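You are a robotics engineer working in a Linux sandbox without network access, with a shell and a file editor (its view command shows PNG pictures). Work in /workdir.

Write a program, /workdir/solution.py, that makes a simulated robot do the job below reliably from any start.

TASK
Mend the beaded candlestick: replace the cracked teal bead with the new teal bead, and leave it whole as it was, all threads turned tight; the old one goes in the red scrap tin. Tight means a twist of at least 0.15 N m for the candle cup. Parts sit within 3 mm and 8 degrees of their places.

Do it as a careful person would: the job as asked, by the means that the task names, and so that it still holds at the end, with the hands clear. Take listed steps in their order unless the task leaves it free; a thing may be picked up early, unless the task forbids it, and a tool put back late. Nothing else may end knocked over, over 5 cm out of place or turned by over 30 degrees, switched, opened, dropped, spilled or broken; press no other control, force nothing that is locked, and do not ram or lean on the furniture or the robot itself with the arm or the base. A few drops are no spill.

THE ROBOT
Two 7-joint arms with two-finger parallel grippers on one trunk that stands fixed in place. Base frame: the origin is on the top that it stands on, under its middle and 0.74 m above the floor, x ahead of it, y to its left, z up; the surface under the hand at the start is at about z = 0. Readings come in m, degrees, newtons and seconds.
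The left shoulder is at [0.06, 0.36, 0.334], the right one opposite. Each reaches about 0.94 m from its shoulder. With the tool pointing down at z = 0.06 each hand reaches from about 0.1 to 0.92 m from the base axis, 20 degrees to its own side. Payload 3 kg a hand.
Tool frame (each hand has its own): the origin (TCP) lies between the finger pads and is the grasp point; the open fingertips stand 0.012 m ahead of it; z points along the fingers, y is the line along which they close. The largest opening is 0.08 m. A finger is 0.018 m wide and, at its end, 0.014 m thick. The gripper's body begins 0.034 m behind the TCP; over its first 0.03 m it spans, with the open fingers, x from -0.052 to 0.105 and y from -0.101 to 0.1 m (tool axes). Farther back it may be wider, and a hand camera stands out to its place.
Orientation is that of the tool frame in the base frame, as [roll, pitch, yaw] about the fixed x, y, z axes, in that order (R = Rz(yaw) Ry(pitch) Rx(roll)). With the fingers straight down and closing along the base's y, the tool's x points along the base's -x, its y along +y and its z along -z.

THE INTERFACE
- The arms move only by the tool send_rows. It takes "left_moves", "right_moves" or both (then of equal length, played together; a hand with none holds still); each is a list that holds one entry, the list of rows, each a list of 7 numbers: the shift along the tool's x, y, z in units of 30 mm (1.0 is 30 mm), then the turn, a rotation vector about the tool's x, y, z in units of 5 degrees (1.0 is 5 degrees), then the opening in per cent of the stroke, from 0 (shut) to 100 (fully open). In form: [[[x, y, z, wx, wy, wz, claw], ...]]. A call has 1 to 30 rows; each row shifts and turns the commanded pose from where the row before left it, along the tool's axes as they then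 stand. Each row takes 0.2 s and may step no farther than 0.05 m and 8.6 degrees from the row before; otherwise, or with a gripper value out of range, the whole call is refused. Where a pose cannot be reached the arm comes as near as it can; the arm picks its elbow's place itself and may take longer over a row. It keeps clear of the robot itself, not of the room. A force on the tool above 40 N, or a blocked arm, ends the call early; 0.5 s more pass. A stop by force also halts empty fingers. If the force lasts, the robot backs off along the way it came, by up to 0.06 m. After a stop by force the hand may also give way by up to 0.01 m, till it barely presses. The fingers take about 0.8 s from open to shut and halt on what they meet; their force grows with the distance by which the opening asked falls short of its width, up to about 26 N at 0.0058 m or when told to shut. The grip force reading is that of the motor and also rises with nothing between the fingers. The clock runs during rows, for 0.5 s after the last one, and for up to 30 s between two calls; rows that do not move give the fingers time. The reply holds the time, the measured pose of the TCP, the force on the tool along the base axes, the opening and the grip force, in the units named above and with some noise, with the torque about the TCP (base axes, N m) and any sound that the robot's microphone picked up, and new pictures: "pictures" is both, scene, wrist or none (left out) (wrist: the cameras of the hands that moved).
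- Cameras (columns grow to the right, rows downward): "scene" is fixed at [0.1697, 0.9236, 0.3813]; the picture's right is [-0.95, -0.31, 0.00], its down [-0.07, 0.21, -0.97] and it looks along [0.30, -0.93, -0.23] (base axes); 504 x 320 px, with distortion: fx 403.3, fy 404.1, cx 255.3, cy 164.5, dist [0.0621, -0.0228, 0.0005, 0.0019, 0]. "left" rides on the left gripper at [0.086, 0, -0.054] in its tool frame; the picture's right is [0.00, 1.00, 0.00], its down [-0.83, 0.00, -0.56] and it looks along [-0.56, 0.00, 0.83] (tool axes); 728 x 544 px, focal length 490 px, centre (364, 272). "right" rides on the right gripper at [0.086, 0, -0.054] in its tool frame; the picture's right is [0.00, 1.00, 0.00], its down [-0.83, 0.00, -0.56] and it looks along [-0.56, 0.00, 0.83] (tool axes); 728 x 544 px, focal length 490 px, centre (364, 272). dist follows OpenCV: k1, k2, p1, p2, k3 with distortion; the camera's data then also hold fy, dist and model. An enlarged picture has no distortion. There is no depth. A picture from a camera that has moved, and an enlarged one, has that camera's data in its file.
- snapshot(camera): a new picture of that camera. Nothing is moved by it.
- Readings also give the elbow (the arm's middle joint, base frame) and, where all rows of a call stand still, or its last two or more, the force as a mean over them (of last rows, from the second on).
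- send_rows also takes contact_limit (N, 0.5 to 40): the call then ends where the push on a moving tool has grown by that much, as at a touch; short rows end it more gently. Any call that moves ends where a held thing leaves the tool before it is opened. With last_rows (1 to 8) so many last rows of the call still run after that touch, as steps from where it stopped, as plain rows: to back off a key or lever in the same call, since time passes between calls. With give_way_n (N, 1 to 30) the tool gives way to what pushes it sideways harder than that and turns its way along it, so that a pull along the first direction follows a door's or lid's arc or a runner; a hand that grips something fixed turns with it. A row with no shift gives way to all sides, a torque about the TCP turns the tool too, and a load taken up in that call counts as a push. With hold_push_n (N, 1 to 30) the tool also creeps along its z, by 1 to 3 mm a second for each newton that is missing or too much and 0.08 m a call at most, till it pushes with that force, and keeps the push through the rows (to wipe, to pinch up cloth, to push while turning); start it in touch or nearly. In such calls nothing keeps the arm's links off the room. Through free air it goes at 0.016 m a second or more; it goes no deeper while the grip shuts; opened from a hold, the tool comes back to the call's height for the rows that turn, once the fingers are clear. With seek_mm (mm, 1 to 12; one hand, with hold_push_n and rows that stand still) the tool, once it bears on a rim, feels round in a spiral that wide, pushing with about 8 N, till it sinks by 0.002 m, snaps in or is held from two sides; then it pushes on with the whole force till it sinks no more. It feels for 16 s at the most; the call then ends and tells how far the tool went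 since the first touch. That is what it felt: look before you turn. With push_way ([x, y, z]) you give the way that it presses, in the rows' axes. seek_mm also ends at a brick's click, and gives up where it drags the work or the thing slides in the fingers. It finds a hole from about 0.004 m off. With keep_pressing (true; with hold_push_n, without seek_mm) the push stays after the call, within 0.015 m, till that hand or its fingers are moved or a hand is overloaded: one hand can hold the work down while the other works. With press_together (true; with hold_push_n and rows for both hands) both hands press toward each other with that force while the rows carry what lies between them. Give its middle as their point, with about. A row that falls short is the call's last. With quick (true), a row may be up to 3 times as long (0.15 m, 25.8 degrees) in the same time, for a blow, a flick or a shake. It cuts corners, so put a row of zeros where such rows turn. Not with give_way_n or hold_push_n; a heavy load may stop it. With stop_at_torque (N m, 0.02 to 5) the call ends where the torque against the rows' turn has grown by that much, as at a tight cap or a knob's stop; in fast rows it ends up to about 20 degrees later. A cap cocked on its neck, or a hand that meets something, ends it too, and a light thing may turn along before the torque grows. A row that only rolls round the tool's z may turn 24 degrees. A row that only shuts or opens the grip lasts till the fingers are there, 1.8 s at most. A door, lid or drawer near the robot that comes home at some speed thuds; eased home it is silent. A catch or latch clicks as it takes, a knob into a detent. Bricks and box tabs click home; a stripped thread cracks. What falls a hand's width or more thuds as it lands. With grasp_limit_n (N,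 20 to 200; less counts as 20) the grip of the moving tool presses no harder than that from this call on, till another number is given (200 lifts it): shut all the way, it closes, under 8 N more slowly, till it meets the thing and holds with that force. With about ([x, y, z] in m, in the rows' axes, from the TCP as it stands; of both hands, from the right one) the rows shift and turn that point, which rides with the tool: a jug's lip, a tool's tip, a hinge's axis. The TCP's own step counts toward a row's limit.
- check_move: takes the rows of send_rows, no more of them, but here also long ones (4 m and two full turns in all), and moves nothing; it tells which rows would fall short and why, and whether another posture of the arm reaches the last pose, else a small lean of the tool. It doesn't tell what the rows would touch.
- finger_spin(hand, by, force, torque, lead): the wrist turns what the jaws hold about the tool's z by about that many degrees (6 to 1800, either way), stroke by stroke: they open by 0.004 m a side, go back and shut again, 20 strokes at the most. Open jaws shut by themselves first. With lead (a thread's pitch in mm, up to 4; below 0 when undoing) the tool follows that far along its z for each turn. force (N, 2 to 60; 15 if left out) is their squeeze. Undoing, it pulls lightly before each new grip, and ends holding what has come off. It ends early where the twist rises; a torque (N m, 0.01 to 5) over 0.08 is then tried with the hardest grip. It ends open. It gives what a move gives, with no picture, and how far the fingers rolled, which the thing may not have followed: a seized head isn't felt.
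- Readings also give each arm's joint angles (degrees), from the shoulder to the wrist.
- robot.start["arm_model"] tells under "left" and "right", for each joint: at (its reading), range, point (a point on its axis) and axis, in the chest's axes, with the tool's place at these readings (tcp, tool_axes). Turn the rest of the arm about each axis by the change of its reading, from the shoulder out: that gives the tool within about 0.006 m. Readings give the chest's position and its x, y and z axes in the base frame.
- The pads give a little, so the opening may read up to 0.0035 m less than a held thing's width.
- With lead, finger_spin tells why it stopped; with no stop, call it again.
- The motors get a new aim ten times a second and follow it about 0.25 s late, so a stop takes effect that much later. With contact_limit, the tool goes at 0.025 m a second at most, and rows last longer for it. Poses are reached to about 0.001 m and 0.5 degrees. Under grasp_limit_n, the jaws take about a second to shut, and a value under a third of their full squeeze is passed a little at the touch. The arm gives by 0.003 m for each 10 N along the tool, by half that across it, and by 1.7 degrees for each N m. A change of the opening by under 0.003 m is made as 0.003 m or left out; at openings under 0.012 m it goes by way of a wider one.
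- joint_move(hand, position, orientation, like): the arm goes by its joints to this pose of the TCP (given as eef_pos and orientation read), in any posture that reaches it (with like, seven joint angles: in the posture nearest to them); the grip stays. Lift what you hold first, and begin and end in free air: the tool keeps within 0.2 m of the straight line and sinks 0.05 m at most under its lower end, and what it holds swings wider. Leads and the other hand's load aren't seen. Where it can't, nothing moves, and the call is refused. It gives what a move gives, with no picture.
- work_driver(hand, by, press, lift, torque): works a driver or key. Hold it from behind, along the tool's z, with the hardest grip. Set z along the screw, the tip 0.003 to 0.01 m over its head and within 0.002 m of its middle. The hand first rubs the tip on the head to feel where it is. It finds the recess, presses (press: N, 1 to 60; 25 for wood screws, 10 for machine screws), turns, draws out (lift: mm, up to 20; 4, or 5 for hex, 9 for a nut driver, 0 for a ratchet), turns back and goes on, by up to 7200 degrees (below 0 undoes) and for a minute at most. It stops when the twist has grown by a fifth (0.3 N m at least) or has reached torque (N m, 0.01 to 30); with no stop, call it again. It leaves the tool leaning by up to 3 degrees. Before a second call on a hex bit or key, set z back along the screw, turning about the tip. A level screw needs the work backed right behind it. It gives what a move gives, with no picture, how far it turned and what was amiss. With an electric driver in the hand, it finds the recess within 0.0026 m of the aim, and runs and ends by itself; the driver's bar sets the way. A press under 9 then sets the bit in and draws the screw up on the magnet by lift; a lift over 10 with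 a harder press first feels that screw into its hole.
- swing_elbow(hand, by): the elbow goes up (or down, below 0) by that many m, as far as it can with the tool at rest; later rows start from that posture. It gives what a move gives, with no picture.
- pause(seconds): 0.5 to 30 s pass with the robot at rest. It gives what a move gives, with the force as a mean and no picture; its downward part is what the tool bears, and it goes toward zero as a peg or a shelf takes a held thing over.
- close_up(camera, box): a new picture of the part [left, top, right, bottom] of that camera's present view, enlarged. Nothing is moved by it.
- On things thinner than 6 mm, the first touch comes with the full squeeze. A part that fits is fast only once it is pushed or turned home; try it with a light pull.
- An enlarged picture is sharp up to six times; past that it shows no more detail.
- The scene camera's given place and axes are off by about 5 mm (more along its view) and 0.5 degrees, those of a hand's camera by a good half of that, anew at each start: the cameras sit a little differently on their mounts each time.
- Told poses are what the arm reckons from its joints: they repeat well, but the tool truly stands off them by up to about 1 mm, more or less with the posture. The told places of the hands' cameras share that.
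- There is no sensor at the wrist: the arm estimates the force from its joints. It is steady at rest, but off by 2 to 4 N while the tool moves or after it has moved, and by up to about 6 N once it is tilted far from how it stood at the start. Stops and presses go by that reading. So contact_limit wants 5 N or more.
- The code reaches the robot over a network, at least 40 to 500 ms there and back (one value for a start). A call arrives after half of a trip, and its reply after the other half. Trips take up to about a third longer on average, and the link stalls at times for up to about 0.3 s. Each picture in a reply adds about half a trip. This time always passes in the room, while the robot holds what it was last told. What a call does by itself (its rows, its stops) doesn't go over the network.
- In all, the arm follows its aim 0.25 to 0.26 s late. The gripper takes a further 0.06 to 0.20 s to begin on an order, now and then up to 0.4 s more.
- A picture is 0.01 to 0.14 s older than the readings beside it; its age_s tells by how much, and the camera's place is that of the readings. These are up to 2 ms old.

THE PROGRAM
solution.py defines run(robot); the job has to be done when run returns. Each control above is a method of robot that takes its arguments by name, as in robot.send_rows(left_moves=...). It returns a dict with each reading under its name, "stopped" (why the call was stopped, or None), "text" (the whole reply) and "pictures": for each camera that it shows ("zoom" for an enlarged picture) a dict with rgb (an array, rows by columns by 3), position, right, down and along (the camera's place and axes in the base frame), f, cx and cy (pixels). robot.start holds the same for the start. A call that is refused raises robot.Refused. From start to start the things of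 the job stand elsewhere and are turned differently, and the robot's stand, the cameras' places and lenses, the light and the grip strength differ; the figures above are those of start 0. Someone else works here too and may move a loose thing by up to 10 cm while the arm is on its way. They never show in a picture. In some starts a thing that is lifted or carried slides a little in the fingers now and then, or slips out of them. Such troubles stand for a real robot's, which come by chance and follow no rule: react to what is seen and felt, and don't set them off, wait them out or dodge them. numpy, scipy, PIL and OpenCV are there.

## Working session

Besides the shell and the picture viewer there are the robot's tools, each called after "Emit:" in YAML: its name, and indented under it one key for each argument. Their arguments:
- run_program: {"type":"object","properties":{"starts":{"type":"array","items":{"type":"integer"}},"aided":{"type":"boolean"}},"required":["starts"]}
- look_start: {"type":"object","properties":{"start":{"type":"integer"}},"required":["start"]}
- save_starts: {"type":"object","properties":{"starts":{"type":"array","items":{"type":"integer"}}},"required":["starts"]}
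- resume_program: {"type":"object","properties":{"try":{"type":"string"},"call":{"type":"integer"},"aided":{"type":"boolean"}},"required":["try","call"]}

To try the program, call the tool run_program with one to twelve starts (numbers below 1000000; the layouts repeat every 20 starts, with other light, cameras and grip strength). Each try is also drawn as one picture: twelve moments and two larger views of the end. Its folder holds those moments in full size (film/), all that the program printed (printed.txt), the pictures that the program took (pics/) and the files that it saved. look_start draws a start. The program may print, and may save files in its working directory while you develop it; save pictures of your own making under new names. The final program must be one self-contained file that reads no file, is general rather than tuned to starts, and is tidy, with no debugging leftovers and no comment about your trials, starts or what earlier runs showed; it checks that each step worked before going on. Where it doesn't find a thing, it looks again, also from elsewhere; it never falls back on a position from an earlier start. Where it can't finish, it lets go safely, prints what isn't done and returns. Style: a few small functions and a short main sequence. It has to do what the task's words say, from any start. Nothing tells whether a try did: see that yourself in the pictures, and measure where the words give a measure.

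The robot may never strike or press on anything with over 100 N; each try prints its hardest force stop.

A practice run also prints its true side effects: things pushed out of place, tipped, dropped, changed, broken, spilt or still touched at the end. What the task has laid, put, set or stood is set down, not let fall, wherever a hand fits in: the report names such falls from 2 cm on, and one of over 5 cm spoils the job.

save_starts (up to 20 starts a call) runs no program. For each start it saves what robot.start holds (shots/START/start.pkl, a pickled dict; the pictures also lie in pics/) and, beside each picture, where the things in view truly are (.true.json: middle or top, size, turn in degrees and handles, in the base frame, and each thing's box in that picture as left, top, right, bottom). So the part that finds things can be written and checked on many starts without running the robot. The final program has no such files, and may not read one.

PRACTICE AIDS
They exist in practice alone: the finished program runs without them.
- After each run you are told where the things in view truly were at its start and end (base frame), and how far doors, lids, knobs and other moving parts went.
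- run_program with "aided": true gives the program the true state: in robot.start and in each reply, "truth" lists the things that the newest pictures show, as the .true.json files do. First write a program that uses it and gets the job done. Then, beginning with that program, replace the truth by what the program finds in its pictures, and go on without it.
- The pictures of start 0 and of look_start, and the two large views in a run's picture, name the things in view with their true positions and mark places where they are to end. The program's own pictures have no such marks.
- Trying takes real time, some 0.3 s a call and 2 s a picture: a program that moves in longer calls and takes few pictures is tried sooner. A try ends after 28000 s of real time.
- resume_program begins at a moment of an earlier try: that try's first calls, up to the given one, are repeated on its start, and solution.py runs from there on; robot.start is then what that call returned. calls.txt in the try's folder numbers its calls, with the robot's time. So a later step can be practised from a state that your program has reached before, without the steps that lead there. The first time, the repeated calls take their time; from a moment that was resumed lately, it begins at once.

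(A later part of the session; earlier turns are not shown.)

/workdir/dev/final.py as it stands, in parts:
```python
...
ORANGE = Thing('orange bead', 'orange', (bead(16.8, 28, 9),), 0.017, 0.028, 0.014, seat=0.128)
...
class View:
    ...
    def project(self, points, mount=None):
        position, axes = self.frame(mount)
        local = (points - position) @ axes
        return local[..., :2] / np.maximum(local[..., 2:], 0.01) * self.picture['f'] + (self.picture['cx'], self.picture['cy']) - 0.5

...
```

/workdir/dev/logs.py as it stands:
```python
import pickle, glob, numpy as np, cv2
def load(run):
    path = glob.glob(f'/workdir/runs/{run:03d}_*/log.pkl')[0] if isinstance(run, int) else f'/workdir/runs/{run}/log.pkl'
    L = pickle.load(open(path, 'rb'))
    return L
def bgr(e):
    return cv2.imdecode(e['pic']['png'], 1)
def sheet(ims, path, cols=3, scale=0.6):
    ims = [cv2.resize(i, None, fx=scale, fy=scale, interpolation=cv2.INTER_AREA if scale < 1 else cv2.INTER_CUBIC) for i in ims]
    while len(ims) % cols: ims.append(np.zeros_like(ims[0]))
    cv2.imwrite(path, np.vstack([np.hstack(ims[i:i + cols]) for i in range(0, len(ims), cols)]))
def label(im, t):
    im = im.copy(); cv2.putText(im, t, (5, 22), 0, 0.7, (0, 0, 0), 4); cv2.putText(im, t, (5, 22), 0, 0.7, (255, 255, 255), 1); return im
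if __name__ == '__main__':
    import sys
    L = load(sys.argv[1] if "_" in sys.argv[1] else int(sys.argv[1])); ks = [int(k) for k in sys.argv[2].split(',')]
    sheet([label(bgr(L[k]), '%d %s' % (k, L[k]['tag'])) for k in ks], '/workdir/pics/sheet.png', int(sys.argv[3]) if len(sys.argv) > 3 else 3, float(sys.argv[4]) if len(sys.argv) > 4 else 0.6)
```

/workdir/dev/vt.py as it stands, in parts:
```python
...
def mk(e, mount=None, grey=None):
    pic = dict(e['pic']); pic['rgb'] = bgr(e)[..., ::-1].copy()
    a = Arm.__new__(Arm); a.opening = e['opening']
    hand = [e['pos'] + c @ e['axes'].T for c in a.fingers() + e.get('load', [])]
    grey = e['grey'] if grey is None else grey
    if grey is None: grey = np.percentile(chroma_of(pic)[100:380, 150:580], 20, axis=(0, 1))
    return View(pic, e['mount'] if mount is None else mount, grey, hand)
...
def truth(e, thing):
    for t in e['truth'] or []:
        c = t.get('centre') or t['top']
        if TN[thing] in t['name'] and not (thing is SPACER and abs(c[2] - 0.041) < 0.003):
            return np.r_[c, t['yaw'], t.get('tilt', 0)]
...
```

```bash
cd /workdir/runs; for d in 02[3-8]_*; do grep -n "left the tool" $d/debug.txt | grep -v injected | while read l; do n=$(echo "$l" | cut -d: -f1); if ! sed -n "$((n-2)),$((n))p" $d/debug.txt | grep -q INJECTED; then echo "$d $(echo "$l" | cut -c1-150)"; fi; done; done; cat ../dev/rec.py; cat ../dev/t25.py; cat ../dev/vt.py
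```

```text
025_start1 331:224 t=434 thread.come_over.hover new bead r[316.3 185.9 156.4] h290/53 F[-2 -1 -3] Tz0.56 op39.0/0 q[70 50 7 72 -32 105 -28] STOP4 the held thing 
026_start10 109: 81 t=161 park.set_down.come_over.hover candle cup r[252.5 196.1 244.8] h236/-0 F[0 -1 1] Tz-0.10 op19.8/0 q[48 13 24 116 -7 52 20] heard: thud / 
026_start14 258:193 t=360 thread.come_over.hover brass spacer r[250.0 127.2 204.7] h248/48 F[1 1 1] Tz-0.18 op17.3/0 q[38 42 39 87 -16 108 15] heard: thud / STOP7
026_start15 108: 80 t=159 park.set_down.come_over.hover candle cup r[332.8 136.4 245.6] h256/-0 F[-2 -2 -2] Tz-0.08 op19.9/0 q[36 10 25 121 -5 50 -12] STOP4 the h
026_start15 155:113 t=214 park.take.take_off orange bead r[332.3 137.3 204.8] h256/-0 F[-2 -2 -2] Tz-0.27 op25.1/0 q[34 14 28 122 -9 45 -8] STOP9 the held thing l
026_start8 137:103 t=200 park.set_down.come_over.hover drip pan r[301.8 -1.1 244.7] h250/-1 F[1 1 -0] Tz0.12 op50.8/0 q[35 -14 21 147 7 45 -20] heard: thud / STO
026_start9 225:171 t=349 thread.take.pick new bead r[319.4 267.8 73.5] h37/-0 F[-1 1 -4] Tz0.23 op39.2/0 q[25 60 53 92 -56 58 -120] STOP6 the held thing left the
028_start1 1185:1022 t=2366 screw.thread.park.take.pick candle cup r[380.8 140.0 73.8] h76/-25 F[-1 -1 -3] Tz0.36 op17.6/0 q[32 47 34 94 -32 74 -178] STOP5 the h
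028_start4 155:118 t=238 park.take.pick candle cup r[232.2 127.0 73.7] h173/-25 F[-1 2 2] Tz-0.11 op20.3/0 q[119 30 -43 135 -14 21 100] STOP6 the held thing left
028_start6 247:203 t=532 park.take.pick.grasp candle cup r[345.9 188.8 29.3] h311/-25 F[0 2 1] Tz0.20 op27.7/19 q[25 47 34 115 2 20 -84] STOP1 the held thing lef
import re, sys
run, n = sys.argv[1], int(sys.argv[2]) if len(sys.argv) > 2 else 20
key = sys.argv[3] if len(sys.argv) > 3 else ''
out = []; tr = {}
for l in open('/workdir/runs/%s/debug.txt' % run):
    for m in re.finditer(r'(cup|pan|orange|spacer|new|cracked) (\S+ t\S+) y', l.split('~')[-1] if '~' in l else ''): tr[m[1]] = m[2]
    name = [k for k in tr if k in l.split('~')[0]]
    t = tr.get(name[0], '') if name else ''
    if '!!' in l: out.append(l.strip()[:90])
    elif '# inspect' in l: out.append(re.sub(r'array|\s+q\[.*|[()]', '', l.strip()).replace('  ', ' ') + ' q%s TRUE ' % max(eval(l.split(' q')[-1]) or [0]) + t)
    elif '# grip_for' in l: out.append(l.strip())
    elif 'grasp' in l and 'pick' in l: out.append('  %s grasp %s %s' % (l.split()[0], re.search(r'r\[.*?\] h\S+', l)[0], re.search(r'op\S+', l)[0]) + ' ' + t)
    elif '.lay ' in l and 'STOP' in l: out.append('  %s touch %s' % (l.split()[0], re.search(r'r\[.*?\] h\S+', l)[0]) + ' ' + t)
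i = next((i for i, l in enumerate(out) if key in l), 0)
print('\n'.join(out[i:i + n]))
from vt import *
import re
rows=[]
runs = sys.argv[1:]
for run in sorted(sum([glob.glob('/workdir/runs/'+r) for r in runs], [])):
    run = run.split('/')[-1]; L = load(run); i = 0
    while i < len(L):
        e = L[i]
        if 'inspect' not in e['tag']: i += 1; continue
        part = [p for n,p in ALL.items() if e['tag'].endswith(n)][0]
        es = L[i:i+3]; i += 3
        t = truth(es[-1], part)
        if t is None or np.linalg.norm(t[:2]-e['pos'][:2]) > 0.07: print(run, i-3, part.name, 'not there'); continue
        eye = eye_of(es[-1]); eye.bench.at.pop(part, None)
        views = [eye.only(mk(e), part) for e in es]
        near = [g for v in views for g in eye.spots(v, part) if np.linalg.norm((g - t[:3])[:2]) < 0.04]
        if not near: print(run, i-3, part.name, 'no guess'); continue
        Q=[]; plain=fit
        def fit(*a, **k):
            o=plain(*a, **k); Q.append(int(100*o[2])); return o
        pd = View.darkness; D=[]
        def dk(s, p):
            o = pd(s,p); D.append(o); return o
        View.darkness = dk
        t0=time.time(); pose, q = resting_pose(views, part, min(near, key=lambda g: np.linalg.norm(g - np.median(near, 0)))); fit=plain; View.darkness=pd
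        print(run, i-3, part.name, 'true tilt %d' % t[4], 'err', np.round((posed(UP*part.height/2, pose)-t[:3])*1000).astype(int), 'lean', np.round(lean_of(part, pose)).astype(int), 'q%.2f'%q, Q, 'dark %.2f' % np.mean(D,0).max() if D else '', '%.1fs'%(time.time()-t0))
import pickle, glob, time, sys
from logs import load, bgr, sheet, label
for _f in ('p1_things', 'p2_arm', 'p3_sight', 'p4_job'): exec(open('/workdir/dev/%s.py' % _f).read())
np.set_printoptions(suppress=True, linewidth=200)
ALL = {t.name: t for t in (STICK, TIN, CUP, PAN, ORANGE, SPACER, OLD, NEW)}
def mk(e, mount=None, grey=None):
    pic = dict(e['pic']); pic['rgb'] = bgr(e)[..., ::-1].copy()
    a = Arm.__new__(Arm); a.opening = e['opening']
    hand = [e['pos'] + c @ e['axes'].T for c in a.fingers() + e.get('load', [])]
    grey = e['grey'] if grey is None else grey
    if grey is None: grey = np.percentile(chroma_of(pic)[100:380, 150:580], 20, axis=(0, 1))
    return View(pic, e['mount'] if mount is None else mount, grey, hand)
def bench_of(e):
    b = Bench(); b.board = e['board']; b.at = {ALL[k]: v for k, v in e['at'].items()}; b.stack = [ALL[k] for k in e['stack']]
    return b
def eye_of(e):
    return Eye(None, None, bench_of(e))
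TN = {STICK: 'foot', TIN: 'tin', CUP: 'cup', PAN: 'pan', ORANGE: 'orange', SPACER: 'spacer', OLD: 'cracked', NEW: 'new teal'}
def truth(e, thing):
    for t in e['truth'] or []:
        c = t.get('centre') or t['top']
        if TN[thing] in t['name'] and not (thing is SPACER and abs(c[2] - 0.041) < 0.003):
            return np.r_[c, t['yaw'], t.get('tilt', 0)]
XY = (0.02, 0.02)
FULL = [OLD, SPACER, ORANGE, PAN, CUP]
def overlay(v, solids, pose, mount=None, hidden=None, zoom=3, pad=15, size=None):
    mount = v.mount if mount is None else mount
    pass
    pts, n, px, seen, total = v.edges(solids, pose, mount, 3)
    allp = np.concatenate([v.project(posed(c, pose), mount) for _, c in solids])
    c = (allp.min(0) + allp.max(0)) / 2; half = (allp.max(0) - allp.min(0)).max() / 2 + pad
    size = size or 380; z = size / (2 * half)
    M = np.float32([[z, 0, size / 2 - z * c[0]], [0, z, size / 2 - z * c[1]]])
    im = cv2.warpAffine(v.picture['rgb'][..., ::-1].copy(), M, (size, size), flags=cv2.INTER_CUBIC)
    T = lambda p: np.int32(np.round((p * z + M[:, 2]) * 16))
    for _, cl in solids:
        cv2.polylines(im, [cv2.convexHull(T(v.project(posed(cl, pose), mount)))], True, (255, 0, 0), 1, cv2.LINE_AA, 4)
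    for p in T(px): cv2.circle(im, tuple(int(a) for a in p), 20, (0, 255, 0), -1, cv2.LINE_AA, 4)
    return im
```

```bash
cd /workdir/runs; sed -n 140,158p 028_start4/debug.txt | cut -c1-330; echo; sed -n 1172,1186p 028_start1/debug.txt | cut -c1-330; echo; sed -n 236,250p 028_start6/debug.txt | cut -c1-330
```

```text
106 SHOT 16 take_stock.seek.inspect.circle.hover candle cup ~ 
    # inspect candle cup True (array([238.6, 126. ,  24.9]), array([ 90., 173.])) q[0.34, 0.37, 0.37, 0.19, 0.79, 0.81, 0.45, 0.21, 0.34, 0.31]
    # grip_for candle cup lean [ 90. 173.]: [173. -25.  60.]
107 t=217 park.take.pick.come_over.hover candle cup r[257.4 123.8 244.9] h178/0 F[-1 1 -0] Tz0.17 op50.8/0 q[39 2 29 130 -1 48 71]  ~ 
108 SHOT 17 park.take.pick.come_over.hover candle cup ~ 
    # find candle cup True [257.9 123.8  24.9] q[0.74]
109 t=219 park.take.pick.descend candle cup r[232.5 126.9 244.8] h173/-25 F[-0 1 0] Tz0.20 op50.8/0 q[44 1 32 133 -35 49 107]  ~ 
110 t=226 park.take.pick.descend.reach candle cup r[232.1 126.9 100.7] h173/-25 F[1 1 1] Tz0.16 op50.8/0 q[88 19 -14 134 -42 31 119]  ~ 
111 t=227 park.take.pick.descend.reach candle cup r[232.7 127.2 89.9] h173/-25 F[-2 0 1] Tz0.15 op50.8/0 q[92 21 -18 133 -41 29 119]  ~ 
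112 t=228 park.take.pick.descend.reach candle cup r[231.9 126.5 89.0] h173/-25 F[-0 -1 0] Tz0.20 op50.8/0 q[92 21 -18 133 -41 29 119]  ~ 
113 t=230 park.take.pick.reach candle cup r[232.8 126.7 59.3] h173/-25 F[0 -1 2] Tz0.26 op50.8/0 q[97 27 -23 133 -38 24 119]  ~ 
114 t=231 park.take.pick.reach candle cup r[232.2 126.9 59.4] h173/-25 F[2 -0 1] Tz0.23 op50.8/0 q[99 27 -25 133 -37 24 118]  ~ 
115 t=234 park.take.pick.reach candle cup r[232.6 126.8 27.7] h173/-25 F[1 0 1] Tz0.10 op50.8/0 q[112 36 -35 133 -18 17 106]  ~ 
116 t=235 park.take.pick.reach candle cup r[232.6 126.6 28.8] h173/-25 F[-1 0 1] Tz0.13 op50.8/0 q[113 36 -36 133 -15 16 104]  ~ 
117 t=236 park.take.pick.grasp candle cup r[232.7 126.5 29.1] h173/-25 F[-0 1 0] Tz0.11 op28.3/23 q[113 36 -37 133 -16 16 104]  ~ cup 239,126,27 t90 y-97
118 t=238 park.take.pick candle cup r[232.2 127.0 73.7] h173/-25 F[-1 2 2] Tz-0.11 op20.3/0 q[119 30 -43 135 -14 21 100] STOP6 the held thing left the tool (meas) ~ cup 242,168,27 t90 y76
    !! Looking again: the part slipped from the fingers.
119 t=239 take_stock.let_go candle cup r[232.2 127.0 73.6] h173/-25 F[-1 2 1] Tz-0.10 op43.3/0 q[119 30 -43 135 -14 21 100]  ~ cup 251,202,27 t90 y-104
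120 t=241 take_stock.survey.lookouts  r[232.9 126.8 244.7] h173/-25 F[-2 1 -1] Tz-0.08 op43.3/0 q[132 2 -56 133 -33 48 106]  ~ cup 251,205,27 t90 y-104

    # grip_for candle cup lean [90. 82.]: [436. -25.  60.]
1011 t=2344 screw.thread.park.take.pick.come_over.hover candle cup r[376.9 115.3 244.2] h47/0 F[-1 0 -0] Tz0.25 op51.4/0 q[18 12 39 120 -10 51 -163]  ~ 
1012 SHOT 172 screw.thread.park.take.pick.come_over.hover candle cup ~ 
    # find candle cup True [377.  114.8  24.9] q[0.7]
1013 t=2346 screw.thread.park.take.pick.descend candle cup r[380.8 140.2 244.7] h76/-25 F[-1 -1 -0] Tz0.35 op51.4/0 q[29 33 38 90 -24 90 -184]  ~ 
1014 t=2353 screw.thread.park.take.pick.descend.reach candle cup r[380.5 140.6 101.2] h76/-25 F[-0 0 -0] Tz0.42 op51.4/0 q[31 45 34 94 -30 76 -179]  ~ 
1015 t=2354 screw.thread.park.take.pick.descend.reach candle cup r[380.8 140.9 89.8] h76/-25 F[0 -0 -0] Tz0.46 op51.4/0 q[32 46 34 93 -31 75 -179]  ~ 
1016 t=2355 screw.thread.park.take.pick.descend.reach candle cup r[380.6 140.0 90.1] h76/-25 F[-1 -0 -1] Tz0.52 op51.4/0 q[32 46 34 94 -31 75 -179]  ~ 
1017 t=2358 screw.thread.park.take.pick.reach candle cup r[380.7 140.4 59.3] h76/-25 F[-2 -1 0] Tz0.68 op51.4/0 q[32 49 33 93 -32 73 -178]  ~ 
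1018 t=2359 screw.thread.park.take.pick.reach candle cup r[380.8 140.4 59.4] h76/-25 F[-2 -1 0] Tz0.67 op51.4/0 q[32 49 33 93 -32 73 -178]  ~ 
1019 t=2362 screw.thread.park.take.pick.reach candle cup r[382.0 139.7 27.7] h76/-25 F[-2 -0 0] Tz0.46 op51.4/0 q[33 52 31 92 -34 71 -178]  ~ 
1020 t=2363 screw.thread.park.take.pick.reach candle cup r[380.2 140.3 29.0] h76/-25 F[-2 -1 0] Tz0.42 op51.4/0 q[33 52 32 92 -34 71 -178]  ~ 
1021 t=2365 screw.thread.park.take.pick.grasp candle cup r[380.4 140.2 28.9] h76/-25 F[-2 -1 0] Tz0.42 op27.8/20 q[33 52 32 92 -34 71 -177]  ~ cup 379,133,26 t90 y-14
1022 t=2366 screw.thread.park.take.pick candle cup r[380.8 140.0 73.8] h76/-25 F[-1 -1 -3] Tz0.36 op17.6/0 q[32 47 34 94 -32 74 -178] STOP5 the held thing left the tool (meas) ~ cup 371,140,27 t90 y-12
    !! Looking again: the part slipped from the fingers.

193 t=508 park.take.pick.come_over.hover candle cup r[351.3 166.5 244.5] h311/-0 F[1 0 1] Tz0.06 op51.1/0 q[26 18 37 113 -13 54 -61]  ~ 
194 SHOT 29 park.take.pick.come_over.hover candle cup ~ 
    # find candle cup True [351.1 166.8  25.5] q[0.93]
195 t=511 park.take.pick.descend candle cup r[346.4 188.6 245.4] h311/-25 F[0 1 1] Tz0.21 op51.1/0 q[14 21 47 116 13 43 -82]  ~ 
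196 t=518 park.take.pick.descend.reach candle cup r[345.9 189.2 100.8] h311/-25 F[0 2 1] Tz0.03 op51.1/0 q[21 38 39 117 5 27 -83]  ~ 
197 t=520 park.take.pick.descend.reach candle cup r[345.6 189.1 90.1] h311/-25 F[0 1 1] Tz0.02 op51.1/0 q[22 39 38 117 4 26 -83]  ~ 
198 t=521 park.take.pick.descend.reach candle cup r[345.6 189.0 89.3] h311/-25 F[0 1 1] Tz0.03 op51.1/0 q[22 39 38 117 4 26 -83]  ~ 
199 t=524 park.take.pick.reach candle cup r[346.0 188.6 59.7] h311/-25 F[1 0 1] Tz0.03 op51.1/0 q[23 43 36 116 3 23 -83]  ~ 
200 t=525 park.take.pick.reach candle cup r[346.0 188.4 59.9] h311/-25 F[1 0 1] Tz0.00 op51.1/0 q[23 43 36 116 3 23 -83]  ~ 
201 t=528 park.take.pick.reach candle cup r[345.7 188.8 29.2] h311/-25 F[0 2 1] Tz0.20 op51.1/0 q[25 47 34 115 2 20 -84]  ~ 
202 t=530 park.take.pick.reach candle cup r[345.8 188.8 29.4] h311/-25 F[0 2 0] Tz0.21 op51.1/0 q[25 47 34 115 2 20 -84]  ~ 
203 t=532 park.take.pick.grasp candle cup r[345.9 188.8 29.3] h311/-25 F[0 2 1] Tz0.20 op27.7/19 q[25 47 34 115 2 20 -84] STOP1 the held thing left the tool (meas) ~ cup 344,192,26 t90 y-140
    !! Looking again: the part slipped from the fingers.
204 t=535 take_stock.survey.lookouts  r[345.4 188.6 244.9] h311/-25 F[1 1 -0] Tz0.01 op27.7/24 q[12 22 49 116 12 42 -81]  ~ cup 343,191,242 t90 y-140
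205 t=540 take_stock.survey.lookouts  r[340.8 90.5 530.0] h180/27 F[0 0 1] Tz0.15 op27.7/23 q[18 9 35 80 17 108 56]  ~ cup 340,91,525 t142 y52
```

```bash
cd /workdir/runs; for d in 027_* 028_*; do grep -A1 "pick.grasp candle cup" $d/debug.txt | grep -v "^--" | paste - - | grep "t90\|t8[0-9]\|t9[0-9]" | sed -E 's/^ *([0-9]+) t=[0-9]+ \S+ candle cup r\[([^]]*)\] (h\S+) F\S+ \S+ \S+ Tz\S+ (op\S+) q\[[^]]*\]([^\t]*)\t.* (op\S+) q\[[^]]*\](.*)/\1 \2 \3 \4 \5 => \6 \7/' | cut -c1-200 | sed "s/^/$d /"; done
```

```text
028_start1 387 358.5 293.5 30.5 h76/0 op27.8/20   ~ cup 357,288,26 t90 y-14 => op27.8/19   ~ cup 358,288,68 t87 y-27
028_start1 417 300.7 123.8 29.1 h354/25 op28.2/20   ~ cup 298,124,26 t90 y-96 => op28.2/20   ~ cup 298,124,71 t90 y-96
028_start1 447 285.4 114.0 28.7 h350/0 op27.8/20   ~ cup 280,115,26 t90 y-100 => op27.8/20   ~ cup 280,115,71 t90 y-100
028_start1 477 290.7 113.1 28.3 h354/25 op28.2/20   ~ cup 287,114,26 t90 y-97 => op28.2/20   ~ cup 288,112,72 t90 y-97
028_start1 509 286.5 128.1 29.0 h351/-0 op28.5/19   ~ cup 281,129,27 t90 y-99 => op28.5/20   ~ cup 282,130,72 t90 y-99
028_start1 539 295.3 119.0 29.2 h347/-0 op28.2/19   ~ cup 290,120,26 t90 y-102 => op28.2/20   ~ cup 290,120,71 t90 y-102
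028_start1 569 298.2 128.8 28.4 h357/0 op27.8/19   ~ cup 293,129,26 t90 y-93 => op27.8/19   ~ cup 293,129,72 t90 y-93
028_start1 599 295.5 127.8 29.7 h356/-0 op28.3/20   ~ cup 291,128,26 t90 y-95 => op28.3/19   ~ cup 291,129,70 t90 y-95
028_start1 631 296.3 116.3 29.1 h345/-0 op27.8/20   ~ cup 291,118,26 t90 y-105 => op27.8/20   ~ cup 291,117,72 t90 y-105
028_start1 661 296.8 125.8 29.0 h355/-0 op28.3/20   ~ cup 291,126,26 t90 y-96 => op28.3/19   ~ cup 291,127,71 t90 y-96
028_start1 691 294.1 118.2 28.3 h348/25 op27.8/20   ~ cup 291,119,26 t90 y-102 => op27.8/20   ~ cup 290,118,72 t90 y-102
028_start1 721 288.6 121.5 29.2 h352/0 op27.8/19   ~ cup 284,122,26 t90 y-98 => op27.8/20   ~ cup 283,122,70 t90 y-98
028_start1 753 297.7 126.7 29.3 h357/0 op28.2/20   ~ cup 292,127,26 t90 y-93 => op28.2/19   ~ cup 292,127,71 t90 y-93
028_start1 783 293.6 116.2 29.1 h344/0 op27.8/20   ~ cup 288,118,26 t90 y-106 => op27.8/20   ~ cup 288,118,72 t90 y-106
028_start1 813 297.1 126.3 29.3 h356/0 op28.3/20   ~ cup 292,127,27 t90 y-93 => op28.3/20   ~ cup 292,127,71 t90 y-91
028_start1 843 294.8 118.3 29.3 h349/0 op27.8/19   ~ cup 289,120,26 t90 y-102 => op27.8/19   ~ cup 288,120,70 t90 y-102
028_start1 875 291.4 106.3 28.2 h344/25 op27.8/19   ~  => op27.8/19   ~ cup 287,107,71 t90 y-106
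028_start1 905 285.0 119.5 29.3 h351/-0 op27.8/20   ~ cup 280,120,26 t90 y-99 => op27.8/20   ~ cup 281,121,72 t90 y-99
028_start1 961 399.9 129.5 29.3 h303/0 op28.2/20   ~ cup 397,133,26 t90 y-147 => op28.2/20   ~ cup 397,133,71 t90 y-147
028_start1 991 411.4 55.7 28.7 h168/25 op36.5/19   ~ cup 405,61,27 t89 y-137 => op36.5/20   ~ cup 404,61,71 t89 y-137
028_start1 1021 380.4 140.2 28.9 h76/-25 op27.8/20   ~ cup 379,133,26 t90 y-14 => op17.6/0  STOP5 the held thing left the tool (meas) ~ cup 371,140,27 t90 y-12
028_start1 1049 371.2 147.7 29.1 h307/25 op36.8/19   ~ cup 374,136,27 t90 y-10 => op36.8/19   ~ cup 374,136,71 t90 y-10
028_start1 1079 389.3 131.8 29.2 h305/25 op42.6/20   ~ cup 389,129,26 t90 y-14 => op42.6/20   ~ cup 389,128,70 t90 y-14
028_start1 1109 385.5 141.3 28.7 h187/25 op43.2/22   ~ cup 382,139,26 t90 y-25 => op43.2/22   ~ cup 383,138,71 t90 y-25
028_start1 1139 375.5 133.9 29.7 h174/-0 op27.8/20   ~ cup 380,134,26 t90 y84 => op27.8/20   ~ cup 380,134,71 t90 y84
028_start3 117 436.8 185.1 28.5 h138/-0 op27.9/23   ~ cup 436,185,26 t90 y-131 => op27.5/22   ~ cup 436,184,71 t90 y-131
028_start3 147 395.4 66.0 28.5 h233/50 op27.9/22   ~ cup 394,65,26 t90 y-38 => op27.9/22   ~ cup 394,66,70 t90 y-38
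028_start3 177 401.4 95.8 29.0 h229/25 op27.9/22   ~ cup 403,98,26 t90 y-41 => op27.9/22   ~ cup 403,98,70 t90 y-41
028_start3 207 430.2 90.3 29.1 h198/25 op27.9/22   ~ cup 434,92,26 t89 y-71 => op27.9/22   ~ cup 435,91,71 t89 y-71
028_start3 239 396.6 76.4 27.9 h233/50 op27.9/22   ~ cup 399,80,26 t90 y-37 => op27.9/22   ~ cup 399,82,71 t90 y-37
028_start3 269 387.8 103.8 29.4 h219/25 op27.9/22   ~ cup 390,106,26 t90 y-51 => op27.9/22   ~ cup 390,105,70 t90 y-51
028_start3 299 343.6 -112.9 28.8 h242/-0 op42.2/22   ~ cup 345,-115,26 t90 y-161 => op42.2/22   ~ cup 345,-116,71 t90 y-161
028_start3 329 252.9 272.0 28.9 h12/0 op27.9/21   ~ cup 260,274,26 t90 y-78 => op27.9/22   ~ cup 260,274,71 t90 y-78
028_start3 361 240.0 291.7 29.2 h357/0 op27.9/22   ~ cup 246,291,26 t90 y-93 => op27.9/22   ~ cup 245,291,71 t90 y-93
028_start3 391 238.8 288.5 28.6 h359/0 op27.5/22   ~ cup 245,288,26 t90 y-91 => op27.5/22   ~ cup 245,288,72 t90 y-91
028_start3 421 238.0 294.9 29.1 h357/0 op28.2/22   ~ cup 245,294,27 t90 y-93 => op28.2/22   ~ cup 245,295,72 t90 y-93
028_start3 451 238.4 287.4 28.4 h358/0 op27.9/22   ~ cup 245,287,26 t90 y-92 => op27.9/21   ~ cup 245,286,72 t90 y-92
028_start3 483 237.7 291.6 29.7 h357/0 op27.9/22   ~ cup 245,291,26 t90 y-92 => op27.9/22   ~ cup 244,290,71 t90 y-92
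028_start3 513 242.0 291.2 28.7 h357/0 op27.9/22   ~ cup 249,291,26 t90 y-93 => op27.5/22   ~ cup 249,291,72 t90 y-93
028_start3 543 241.3 290.8 29.4 h357/0 op27.9/22   ~ cup 248,290,26 t90 y-92 => op27.9/22   ~ cup 248,290,71 t90 y-92
028_start3 573 239.2 291.9 28.9 h357/0 op27.9/23   ~ cup 245,291,26 t90 y-93 => op27.9/22   ~ cup 244,290,72 t90 y-93
028_start3 605 237.9 292.1 28.9 h357/0 op27.9/22   ~ cup 244,292,26 t89 y-93 => op27.9/23   ~ cup 244,291,72 t89 y-93
028_start3 635 238.9 291.5 29.6 h356/0 op27.9/22   ~ cup 245,291,26 t90 y-94 => op27.9/22   ~ cup 245,291,70 t90 y-94
028_start3 665 238.4 291.7 29.3 h357/0 op27.9/23   ~ cup 245,291,26 t90 y-93 => op27.9/22   ~ cup 243,290,71 t90 y-93
028_start3 695 242.2 296.6 29.0 h356/1 op27.9/21   ~ cup 249,296,26 t90 y-94 => op27.9/22   ~ cup 249,296,71 t90 y-94
028_start3 727 238.5 290.5 29.5 h4/1 op28.2/22   ~  => op28.2/22   ~ cup 245,291,71 t90 y-86
028_start3 757 238.7 276.5 29.1 h359/1 op28.2/22   ~ cup 245,276,26 t90 y-91 => op28.2/22   ~ cup 246,277,71 t90 y-91
028_start3 787 239.2 283.5 30.2 h357/1 op28.2/22   ~ cup 245,283,26 t90 y-92 => op28.2/22   ~ cup 244,283,71 t90 y-92
028_start3 817 237.5 294.7 28.7 h357/1 op27.9/22   ~ cup 244,294,26 t90 y-93 => op27.9/22   ~ cup 244,294,71 t90 y-93
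028_start3 849 239.1 285.8 29.4 h358/1 op28.2/22   ~  => op28.2/22   ~ cup 245,286,71 t90 y-92
028_start3 879 238.6 289.3 29.6 h358/1 op27.9/22   ~ cup 246,289,26 t90 y-93 => op27.9/22   ~ cup 246,288,70 t90 y-93
028_start3 909 239.1 267.9 28.7 h358/1 op27.9/22   ~ cup 245,268,26 t90 y88 => op27.9/22   ~ cup 244,268,72 t90 y88
028_start3 939 241.8 290.1 29.0 h357/1 op27.9/21   ~ cup 248,290,26 t90 y88 => op27.9/21   ~ cup 248,290,71 t90 y88
028_start4 117 232.7 126.5 29.1 h173/-25 op28.3/23   ~ cup 239,126,27 t90 y-97 => op20.3/0  STOP6 the held thing left the tool (meas) ~ cup 242,168,27 t90 y76
028_start4 146 246.1 206.6 29.6 h275/0 op42.4/24   ~ cup 247,206,26 t90 y-105 => op42.4/23   ~ cup 247,207,71 t90 y-105
028_start4 204 306.4 155.1 28.9 h314/25 op42.9/24   ~ cup 307,151,26 t90 y-9 | scrap 350,95,16 tNone y-110 | scrap 350,95,26 t0 y-110 => op42.9/23   ~ cup 308,152,71 t90 y-9
028_start4 234 253.8 -20.1 28.3 h24/0 op27.8/24   ~ cup 249,-22,26 t90 y-66 => op27.8/23   ~ cup 249,-22,72 t90 y-67
028_start4 265 370.5 16.8 30.8 h288/0 op27.8/21   ~ cup 372,11,26 t90 y18 => op27.8/22   ~ cup 372,13,71 t90 y18 | scrap 349,100,16 tNone y-108 | scrap 349,100,26 t0 y-108
028_start4 295 289.5 -35.3 29.4 h143/25 op27.8/24   ~ cup 293,-38,26 t90 y53 => op27.8/24   ~ cup 292,-38,71 t90 y53
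028_start4 327 374.7 14.8 29.8 h288/-0 op27.8/24   ~ cup 376,8,26 t90 y18 => op27.8/23   ~ cup 376,9,71 t90 y18
028_start4 357 289.8 -35.3 28.6 h143/25 op27.8/24   ~ cup 293,-38,26 t90 y54 => op27.8/24   ~ cup 293,-38,72 t90 y54
028_start4 387 373.2 13.6 30.6 h288/0 op27.8/24   ~ cup 375,7,26 t90 y18 => op27.8/24   ~ cup 376,7,70 t90 y18
028_start4 417 288.9 -35.0 28.8 h144/25 op27.8/24   ~ cup 292,-38,26 t90 y54 => op27.8/24   ~ cup 293,-38,71 t90 y54
028_start4 451 373.7 14.3 30.4 h288/0 op27.8/24   ~ cup 375,8,26 t90 y18 => op27.8/23   ~ cup 375,8,71 t90 y18
028_start4 481 288.4 -32.4 28.4 h143/25 op27.8/23   ~ cup 292,-35,26 t90 y53 => op27.8/24   ~ cup 291,-36,72 t90 y53
028_start4 511 374.7 13.4 30.4 h288/0 op27.8/24   ~ cup 376,8,26 t90 y18 => op27.8/24   ~ cup 377,7,71 t90 y18
028_start4 541 289.3 -34.5 28.9 h144/25 op27.8/24   ~ cup 292,-37,26 t90 y53 => op27.8/24   ~ cup 292,-37,71 t90 y53
028_start4 573 373.3 18.3 29.6 h288/0 op27.8/24   ~ cup 375,11,26 t90 y18 => op27.8/23   ~ cup 375,10,71 t90 y18
028_start4 603 289.8 -34.9 28.4 h143/25 op27.8/23   ~ cup 293,-37,26 t90 y53 => op27.8/24   ~ cup 293,-37,71 t90 y53
028_start4 633 374.2 12.6 29.5 h287/-0 op27.8/23   ~ cup 376,7,26 t90 y18 => op27.8/24   ~ cup 376,8,72 t90 y18
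028_start4 663 289.4 -35.6 28.2 h143/25 op27.8/24   ~ cup 293,-38,26 t90 y54 => op27.8/24   ~ cup 292,-39,71 t90 y54
028_start4 697 374.1 14.9 30.1 h287/0 op27.8/24   ~ cup 376,8,26 t90 y17 => op27.8/24   ~ cup 376,8,70 t90 y17
028_start4 727 288.2 -35.4 28.2 h145/25 op27.8/23   ~ cup 292,-38,26 t90 y55 => op27.8/23   ~ cup 292,-38,72 t90 y55
028_start4 757 374.4 13.7 29.5 h288/-0 op27.8/24   ~ cup 376,8,26 t90 y18 => op27.8/24   ~ cup 376,8,71 t90 y18
028_start4 787 288.2 -33.7 28.7 h143/25 op27.8/24   ~ cup 292,-36,26 t90 y53 => op27.8/24   ~ cup 291,-37,71 t90 y53
028_start6 110 331.7 154.6 29.1 h285/-0 op27.7/24   ~ cup 330,160,26 t90 y15 => op27.7/24   ~ cup 330,160,71 t90 y15
028_start6 140 346.8 194.3 30.3 h326/-15 op41.7/23   ~ cup 346,192,26 t90 y-168 => op41.7/22   ~ cup 346,193,71 t90 y-168
028_start6 170 338.6 147.0 28.8 h80/25 op28.5/23   ~ cup 339,147,26 t90 y169 => op28.5/23   ~ cup 338,147,72 t90 y169
028_start6 203 t=532 park.take.pick.grasp candle cup r[345.9 188.8 29.3] h311/-25 F[0 2 1] Tz0.20 op27.7/19 q[25 47 34 115 2 20 -84] STOP1 the held thing left the tool (meas) ~ cup 344,192,26 t90 y-140	    !! Lo
```

```bash
cd /workdir/dev; python3 t25.py '027_*' '028_*' | grep -i orange | cut -c1-150; python3 rec.py 028_start5 60 orange | cut -c1-130 | head -50
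```

```text
027_start1 36 orange bead true tilt 0 err [0 0 0] lean [0 0] q1.00 [] dark 0.82 0.8s
027_start4 28 orange bead true tilt 0 err [0 1 0] lean [   4 -126] q0.98 [] dark 0.82 0.4s
028_start0 49 orange bead true tilt 64 err [ 0 -1  0] lean [  52 -111] q0.90 [] dark 0.27 0.3s
028_start0 54 orange bead true tilt 0 err [ 0 -1  1] lean [  4 -67] q1.00 [] dark 0.78 0.5s
028_start1 16 orange bead true tilt 46 err [0 1 0] lean [ 36 160] q1.00 [] dark 0.53 0.5s
028_start1 21 orange bead true tilt 0 err [ 0  1 -1] lean [  4 -67] q1.00 [] dark 0.80 0.3s
028_start5 16 orange bead true tilt 64 err [ 1  0 -1] lean [  90 -143] q0.93 [] dark 0.13 0.4s
028_start5 21 orange bead true tilt 64 err [ 1  0 -1] lean [90 56] q0.90 [] dark 0.24 0.4s
028_start5 26 orange bead true tilt 64 err [ 1  0 -1] lean [  56 -159] q0.90 [] dark 0.27 0.3s
028_start5 31 orange bead true tilt 64 err [ 0  0 -1] lean [90 92] q0.89 [] dark 0.23 0.4s
028_start5 37 orange bead true tilt 64 err [ 1  0 -1] lean [ 90 -11] q0.90 [] dark 0.24 0.3s
028_start5 42 orange bead true tilt 64 err [ 1  0 -1] lean [ 90 136] q0.88 [] dark 0.23 0.3s
028_start5 47 orange bead true tilt 63 err [ 1 -1 -1] lean [90 47] q0.86 [] dark 0.16 0.4s
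028_start5 52 orange bead true tilt 64 err [ 1  0 -1] lean [90 86] q0.90 [] dark 0.21 0.4s
028_start5 58 orange bead true tilt 64 err [ 1 -1 -1] lean [90 89] q0.90 [] dark 0.23 0.3s
028_start5 63 orange bead true tilt 64 err [ 1  0 -1] lean [90 56] q0.89 [] dark 0.24 0.4s
028_start5 68 orange bead true tilt 64 err [ 1  0 -1] lean [  56 -155] q0.89 [] dark 0.25 0.3s
028_start5 73 orange bead true tilt 64 err [ 1  0 -1] lean [  56 -146] q0.90 [] dark 0.26 0.3s
028_start5 79 orange bead true tilt 64 err [ 1  0 -1] lean [ 90 136] q0.87 [] dark 0.24 0.4s
028_start5 84 orange bead true tilt 63 err [ 0  0 -1] lean [  90 -169] q0.86 [] dark 0.17 0.8s
028_start5 89 orange bead true tilt 117 err [ 0  0 -1] lean [90 37] q0.87 [] dark 0.10 1.2s
028_start5 94 orange bead true tilt 99 err [0 0 0] lean [90 25] q0.89 [] dark -0.05 0.6s
028_start5 100 orange bead true tilt 99 err [ 1  0 -1] lean [ 90 155] q0.86 [] dark -0.03 0.3s
028_start5 105 orange bead true tilt 117 err [ 1 -1 -1] lean [ 90 -31] q0.90 [] dark 0.18 0.3s
028_start5 110 orange bead true tilt 85 err [ 1  0 -1] lean [90 59] q0.91 [] dark 0.04 0.4s
028_start5 115 orange bead true tilt 81 err [ 1  0 -1] lean [ 90 -10] q0.85 [] dark -0.03 0.3s
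028_start5 121 orange bead true tilt 81 err [ 0  0 -1] lean [90 -8] q0.84 [] dark -0.01 0.3s
028_start5 126 orange bead true tilt 81 err [ 1 -1 -1] lean [ 90 168] q0.84 [] dark -0.00 0.4s
028_start5 131 orange bead true tilt 81 err [ 1  0 -1] lean [ 90 -10] q0.84 [] dark 0.00 0.4s
028_start5 136 orange bead true tilt 81 err [ 0  0 -1] lean [90 -7] q0.83 [] dark -0.01 0.4s
028_start5 142 orange bead true tilt 81 err [ 1  0 -1] lean [ 90 -10] q0.83 [] dark -0.02 0.4s
028_start5 147 orange bead true tilt 81 err [ 0  0 -1] lean [90  7] q0.85 [] dark -0.03 0.4s
028_start5 152 orange bead true tilt 81 err [ 0  0 -1] lean [90  8] q0.87 [] dark -0.02 1.0s
028_start5 157 orange bead true tilt 81 err [ 1  0 -1] lean [90 10] q0.86 [] dark -0.04 1.6s
028_start5 163 orange bead true tilt 81 err [ 0  0 -1] lean [90 24] q0.86 [] dark -0.04 1.2s
028_start5 168 orange bead true tilt 81 err [ 1  0 -1] lean [90 17] q0.89 [] dark -0.04 1.2s
028_start5 173 orange bead true tilt 81 err [ 1  0 -1] lean [  90 -172] q0.87 [] dark -0.04 0.5s
028_start5 178 orange bead true tilt 81 err [ 1  0 -1] lean [  90 -170] q0.87 [] dark -0.04 0.4s
028_start7 16 orange bead true tilt 81 err [2 0 0] lean [90 11] q0.88 [] dark -0.05 0.4s
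028_start7 21 orange bead true tilt 81 err [2 0 0] lean [  90 -141] q0.87 [] dark -0.06 0.6s
028_start7 26 orange bead true tilt 0 err [2 0 1] lean [ 4 -9] q1.00 [] dark 1.20 0.6s
028_start7 47 orange bead true tilt 0 err [1 0 0] lean [  4 -67] q1.00 [] dark 0.80 0.3s
028_start7 82 orange bead true tilt 0 err [2 0 0] lean [  4 -67] q1.00 [] dark 0.81 0.4s
!! INJECTED tip ('orange bead', 'tip') 0 -> 60 True
  131 touch r[379.9 165.8 34.5] h283/60 381,162,33 t60
# inspect orange bead True [380.7, 163.3, 27.6], [ 90., -143.] q0.93 TRUE 380,163,29 t64
# grip_for orange bead lean [  90. -143.]: [234.   0.   0.]
  152 grasp r[380.4 162.3 31.0] h234/-0 op33.1/22 381,163,29 t64
  161 touch r[257.8 328.3 30.8] h329/0 257,329,29 t64
# inspect orange bead True [258.1, 328.7, 28. ], [90., 56.] q0.9 TRUE 257,329,29 t64
# grip_for orange bead lean [90. 56.]: [324.   0.   0.]
  182 grasp r[258.6 329.0 32.4] h324/0 op33.0/22 258,329,29 t64
  191 touch r[256.7 328.5 32.6] h329/0 256,329,29 t64
# inspect orange bead True [256.8, 328.8, 27.9], [ 56., -159.] q0.9 TRUE 256,329,29 t64
# grip_for orange bead lean [  56. -159.]: [323.   0.   0.]
  212 grasp r[256.7 328.7 32.4] h323/0 op33.1/22 256,329,29 t64
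  221 touch r[257.3 328.8 31.9] h329/0 257,329,29 t64
# inspect orange bead True [257.5, 328.6, 28.4], [90., 92.] q0.89 TRUE 257,329,29 t64
!! Looking again: the orange bead does not stand.
# grip_for orange bead lean [90. 92.]: [324.   0.   0.]
  244 grasp r[257.3 328.7 32.0] h324/0 op33.0/22 257,329,29 t64
  253 touch r[256.7 328.7 32.0] h329/0 256,329,29 t64
# inspect orange bead True [256.6, 328.7, 28. ], [ 90., -11.] q0.9 TRUE 256,329,29 t64
# grip_for orange bead lean [ 90. -11.]: [325.   0.   0.]
  274 grasp r[256.7 329.0 32.1] h325/0 op32.9/21 256,329,29 t64
  283 touch r[256.8 329.5 32.0] h329/0 256,330,29 t64
# inspect orange bead True [256.9, 329.6, 28.2], [ 90., 136.] q0.88 TRUE 256,330,29 t64
# grip_for orange bead lean [ 90. 136.]: [316.   0. -27.]
  304 grasp r[258.1 329.5 32.6] h316/0 op32.8/22 257,330,29 t64
  313 touch r[396.1 282.8 31.5] h153/-27 399,281,29 t64
# inspect orange bead True [406.7, 276.5, 27.9], [90., 47.] q0.86 TRUE 406,277,29 t63
# grip_for orange bead lean [90. 47.]: [192.   0.   0.]
  334 grasp r[406.4 276.4 31.8] h192/-0 op32.8/22 406,276,29 t63
  343 touch r[257.2 329.5 31.8] h329/0 257,330,29 t63
# inspect orange bead True [257.7, 329.2, 28.2], [90., 86.] q0.9 TRUE 257,329,29 t64
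!! Looking again: the orange bead does not stand.
# grip_for orange bead lean [90. 86.]: [324.   0.   0.]
  366 grasp r[258.1 329.3 32.3] h323/0 op33.0/23 258,330,29 t64
  375 touch r[257.0 329.2 32.3] h329/0 256,329,29 t64
# inspect orange bead True [257.1, 329.4, 27.9], [90., 89.] q0.9 TRUE 256,330,29 t64
# grip_for orange bead lean [90. 89.]: [324.   0.   0.]
  396 grasp r[257.4 329.5 31.7] h324/0 op33.1/22 257,330,29 t65
  405 touch r[257.5 328.8 31.4] h329/0 257,329,29 t65
# inspect orange bead True [257.8, 329.2, 27.8], [90., 56.] q0.89 TRUE 257,329,29 t64
# grip_for orange bead lean [90. 56.]: [324.   0.   0.]
  426 grasp r[258.1 329.5 31.9] h324/0 op33.1/21 258,330,29 t65
  435 touch r[256.8 328.7 32.0] h329/0 256,329,29 t65
# inspect orange bead True [256.9, 329.3, 28.1], [ 56., -155.] q0.89 TRUE 256,329,29 t64
# grip_for orange bead lean [  56. -155.]: [323.   0.   0.]
  456 grasp r[257.5 329.4 32.5] h323/0 op33.2/22 257,330,29 t64
  465 touch r[257.0 328.9 32.7] h329/0 256,329,29 t64
# inspect orange bead True [257. , 329.1, 27.5], [ 56., -146.] q0.9 TRUE 256,329,29 t64
!! Looking again: the orange bead does not stand.
```

```bash
cd /workdir/dev; cat logs.py; cat > t26.py <<'E'
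from vt import *
tiles=[]
for run,i in [('028_start5',16),('028_start5',21),('028_start5',94),('028_start5',121),('028_start7',16),('028_start1',16)]:
    L=load(run)
    for e in L[i:i+3]:
        t=truth(L[i+2],ORANGE); v=mk(e); c=v.project(t[:3]); z=3.2; size=220
        M=np.float32([[z,0,size/2-z*c[0]],[0,z,size/2-z*c[1]]])
        im=cv2.warpAffine(bgr(e),M,(size,size),flags=cv2.INTER_CUBIC)
        cv2.putText(im,'%s %d t%d y%d'%(run[-6:],i,t[4],t[3]),(2,12),0,0.4,(255,255,255)); tiles.append(im)
cv2.imwrite('/tmp/o.png',np.vstack([np.hstack(tiles[k:k+6]) for k in range(0,18,6)]))
E
python3 t26.py
```

```text
import pickle, glob, numpy as np, cv2
def load(run):
    path = glob.glob(f'/workdir/runs/{run:03d}_*/log.pkl')[0] if isinstance(run, int) else f'/workdir/runs/{run}/log.pkl'
    L = pickle.load(open(path, 'rb'))
    return L
def bgr(e):
    return cv2.imdecode(e['pic']['png'], 1)
def sheet(ims, path, cols=3, scale=0.6):
    ims = [cv2.resize(i, None, fx=scale, fy=scale, interpolation=cv2.INTER_AREA if scale < 1 else cv2.INTER_CUBIC) for i in ims]
    while len(ims) % cols: ims.append(np.zeros_like(ims[0]))
    cv2.imwrite(path, np.vstack([np.hstack(ims[i:i + cols]) for i in range(0, len(ims), cols)]))
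def label(im, t):
    im = im.copy(); cv2.putText(im, t, (5, 22), 0, 0.7, (0, 0, 0), 4); cv2.putText(im, t, (5, 22), 0, 0.7, (255, 255, 255), 1); return im
if __name__ == '__main__':
    import sys
    L = load(sys.argv[1] if "_" in sys.argv[1] else int(sys.argv[1])); ks = [int(k) for k in sys.argv[2].split(',')]
    sheet([label(bgr(L[k]), '%d %s' % (k, L[k]['tag'])) for k in ks], '/workdir/pics/sheet.png', int(sys.argv[3]) if len(sys.argv) > 3 else 3, float(sys.argv[4]) if len(sys.argv) > 4 else 0.6)
```

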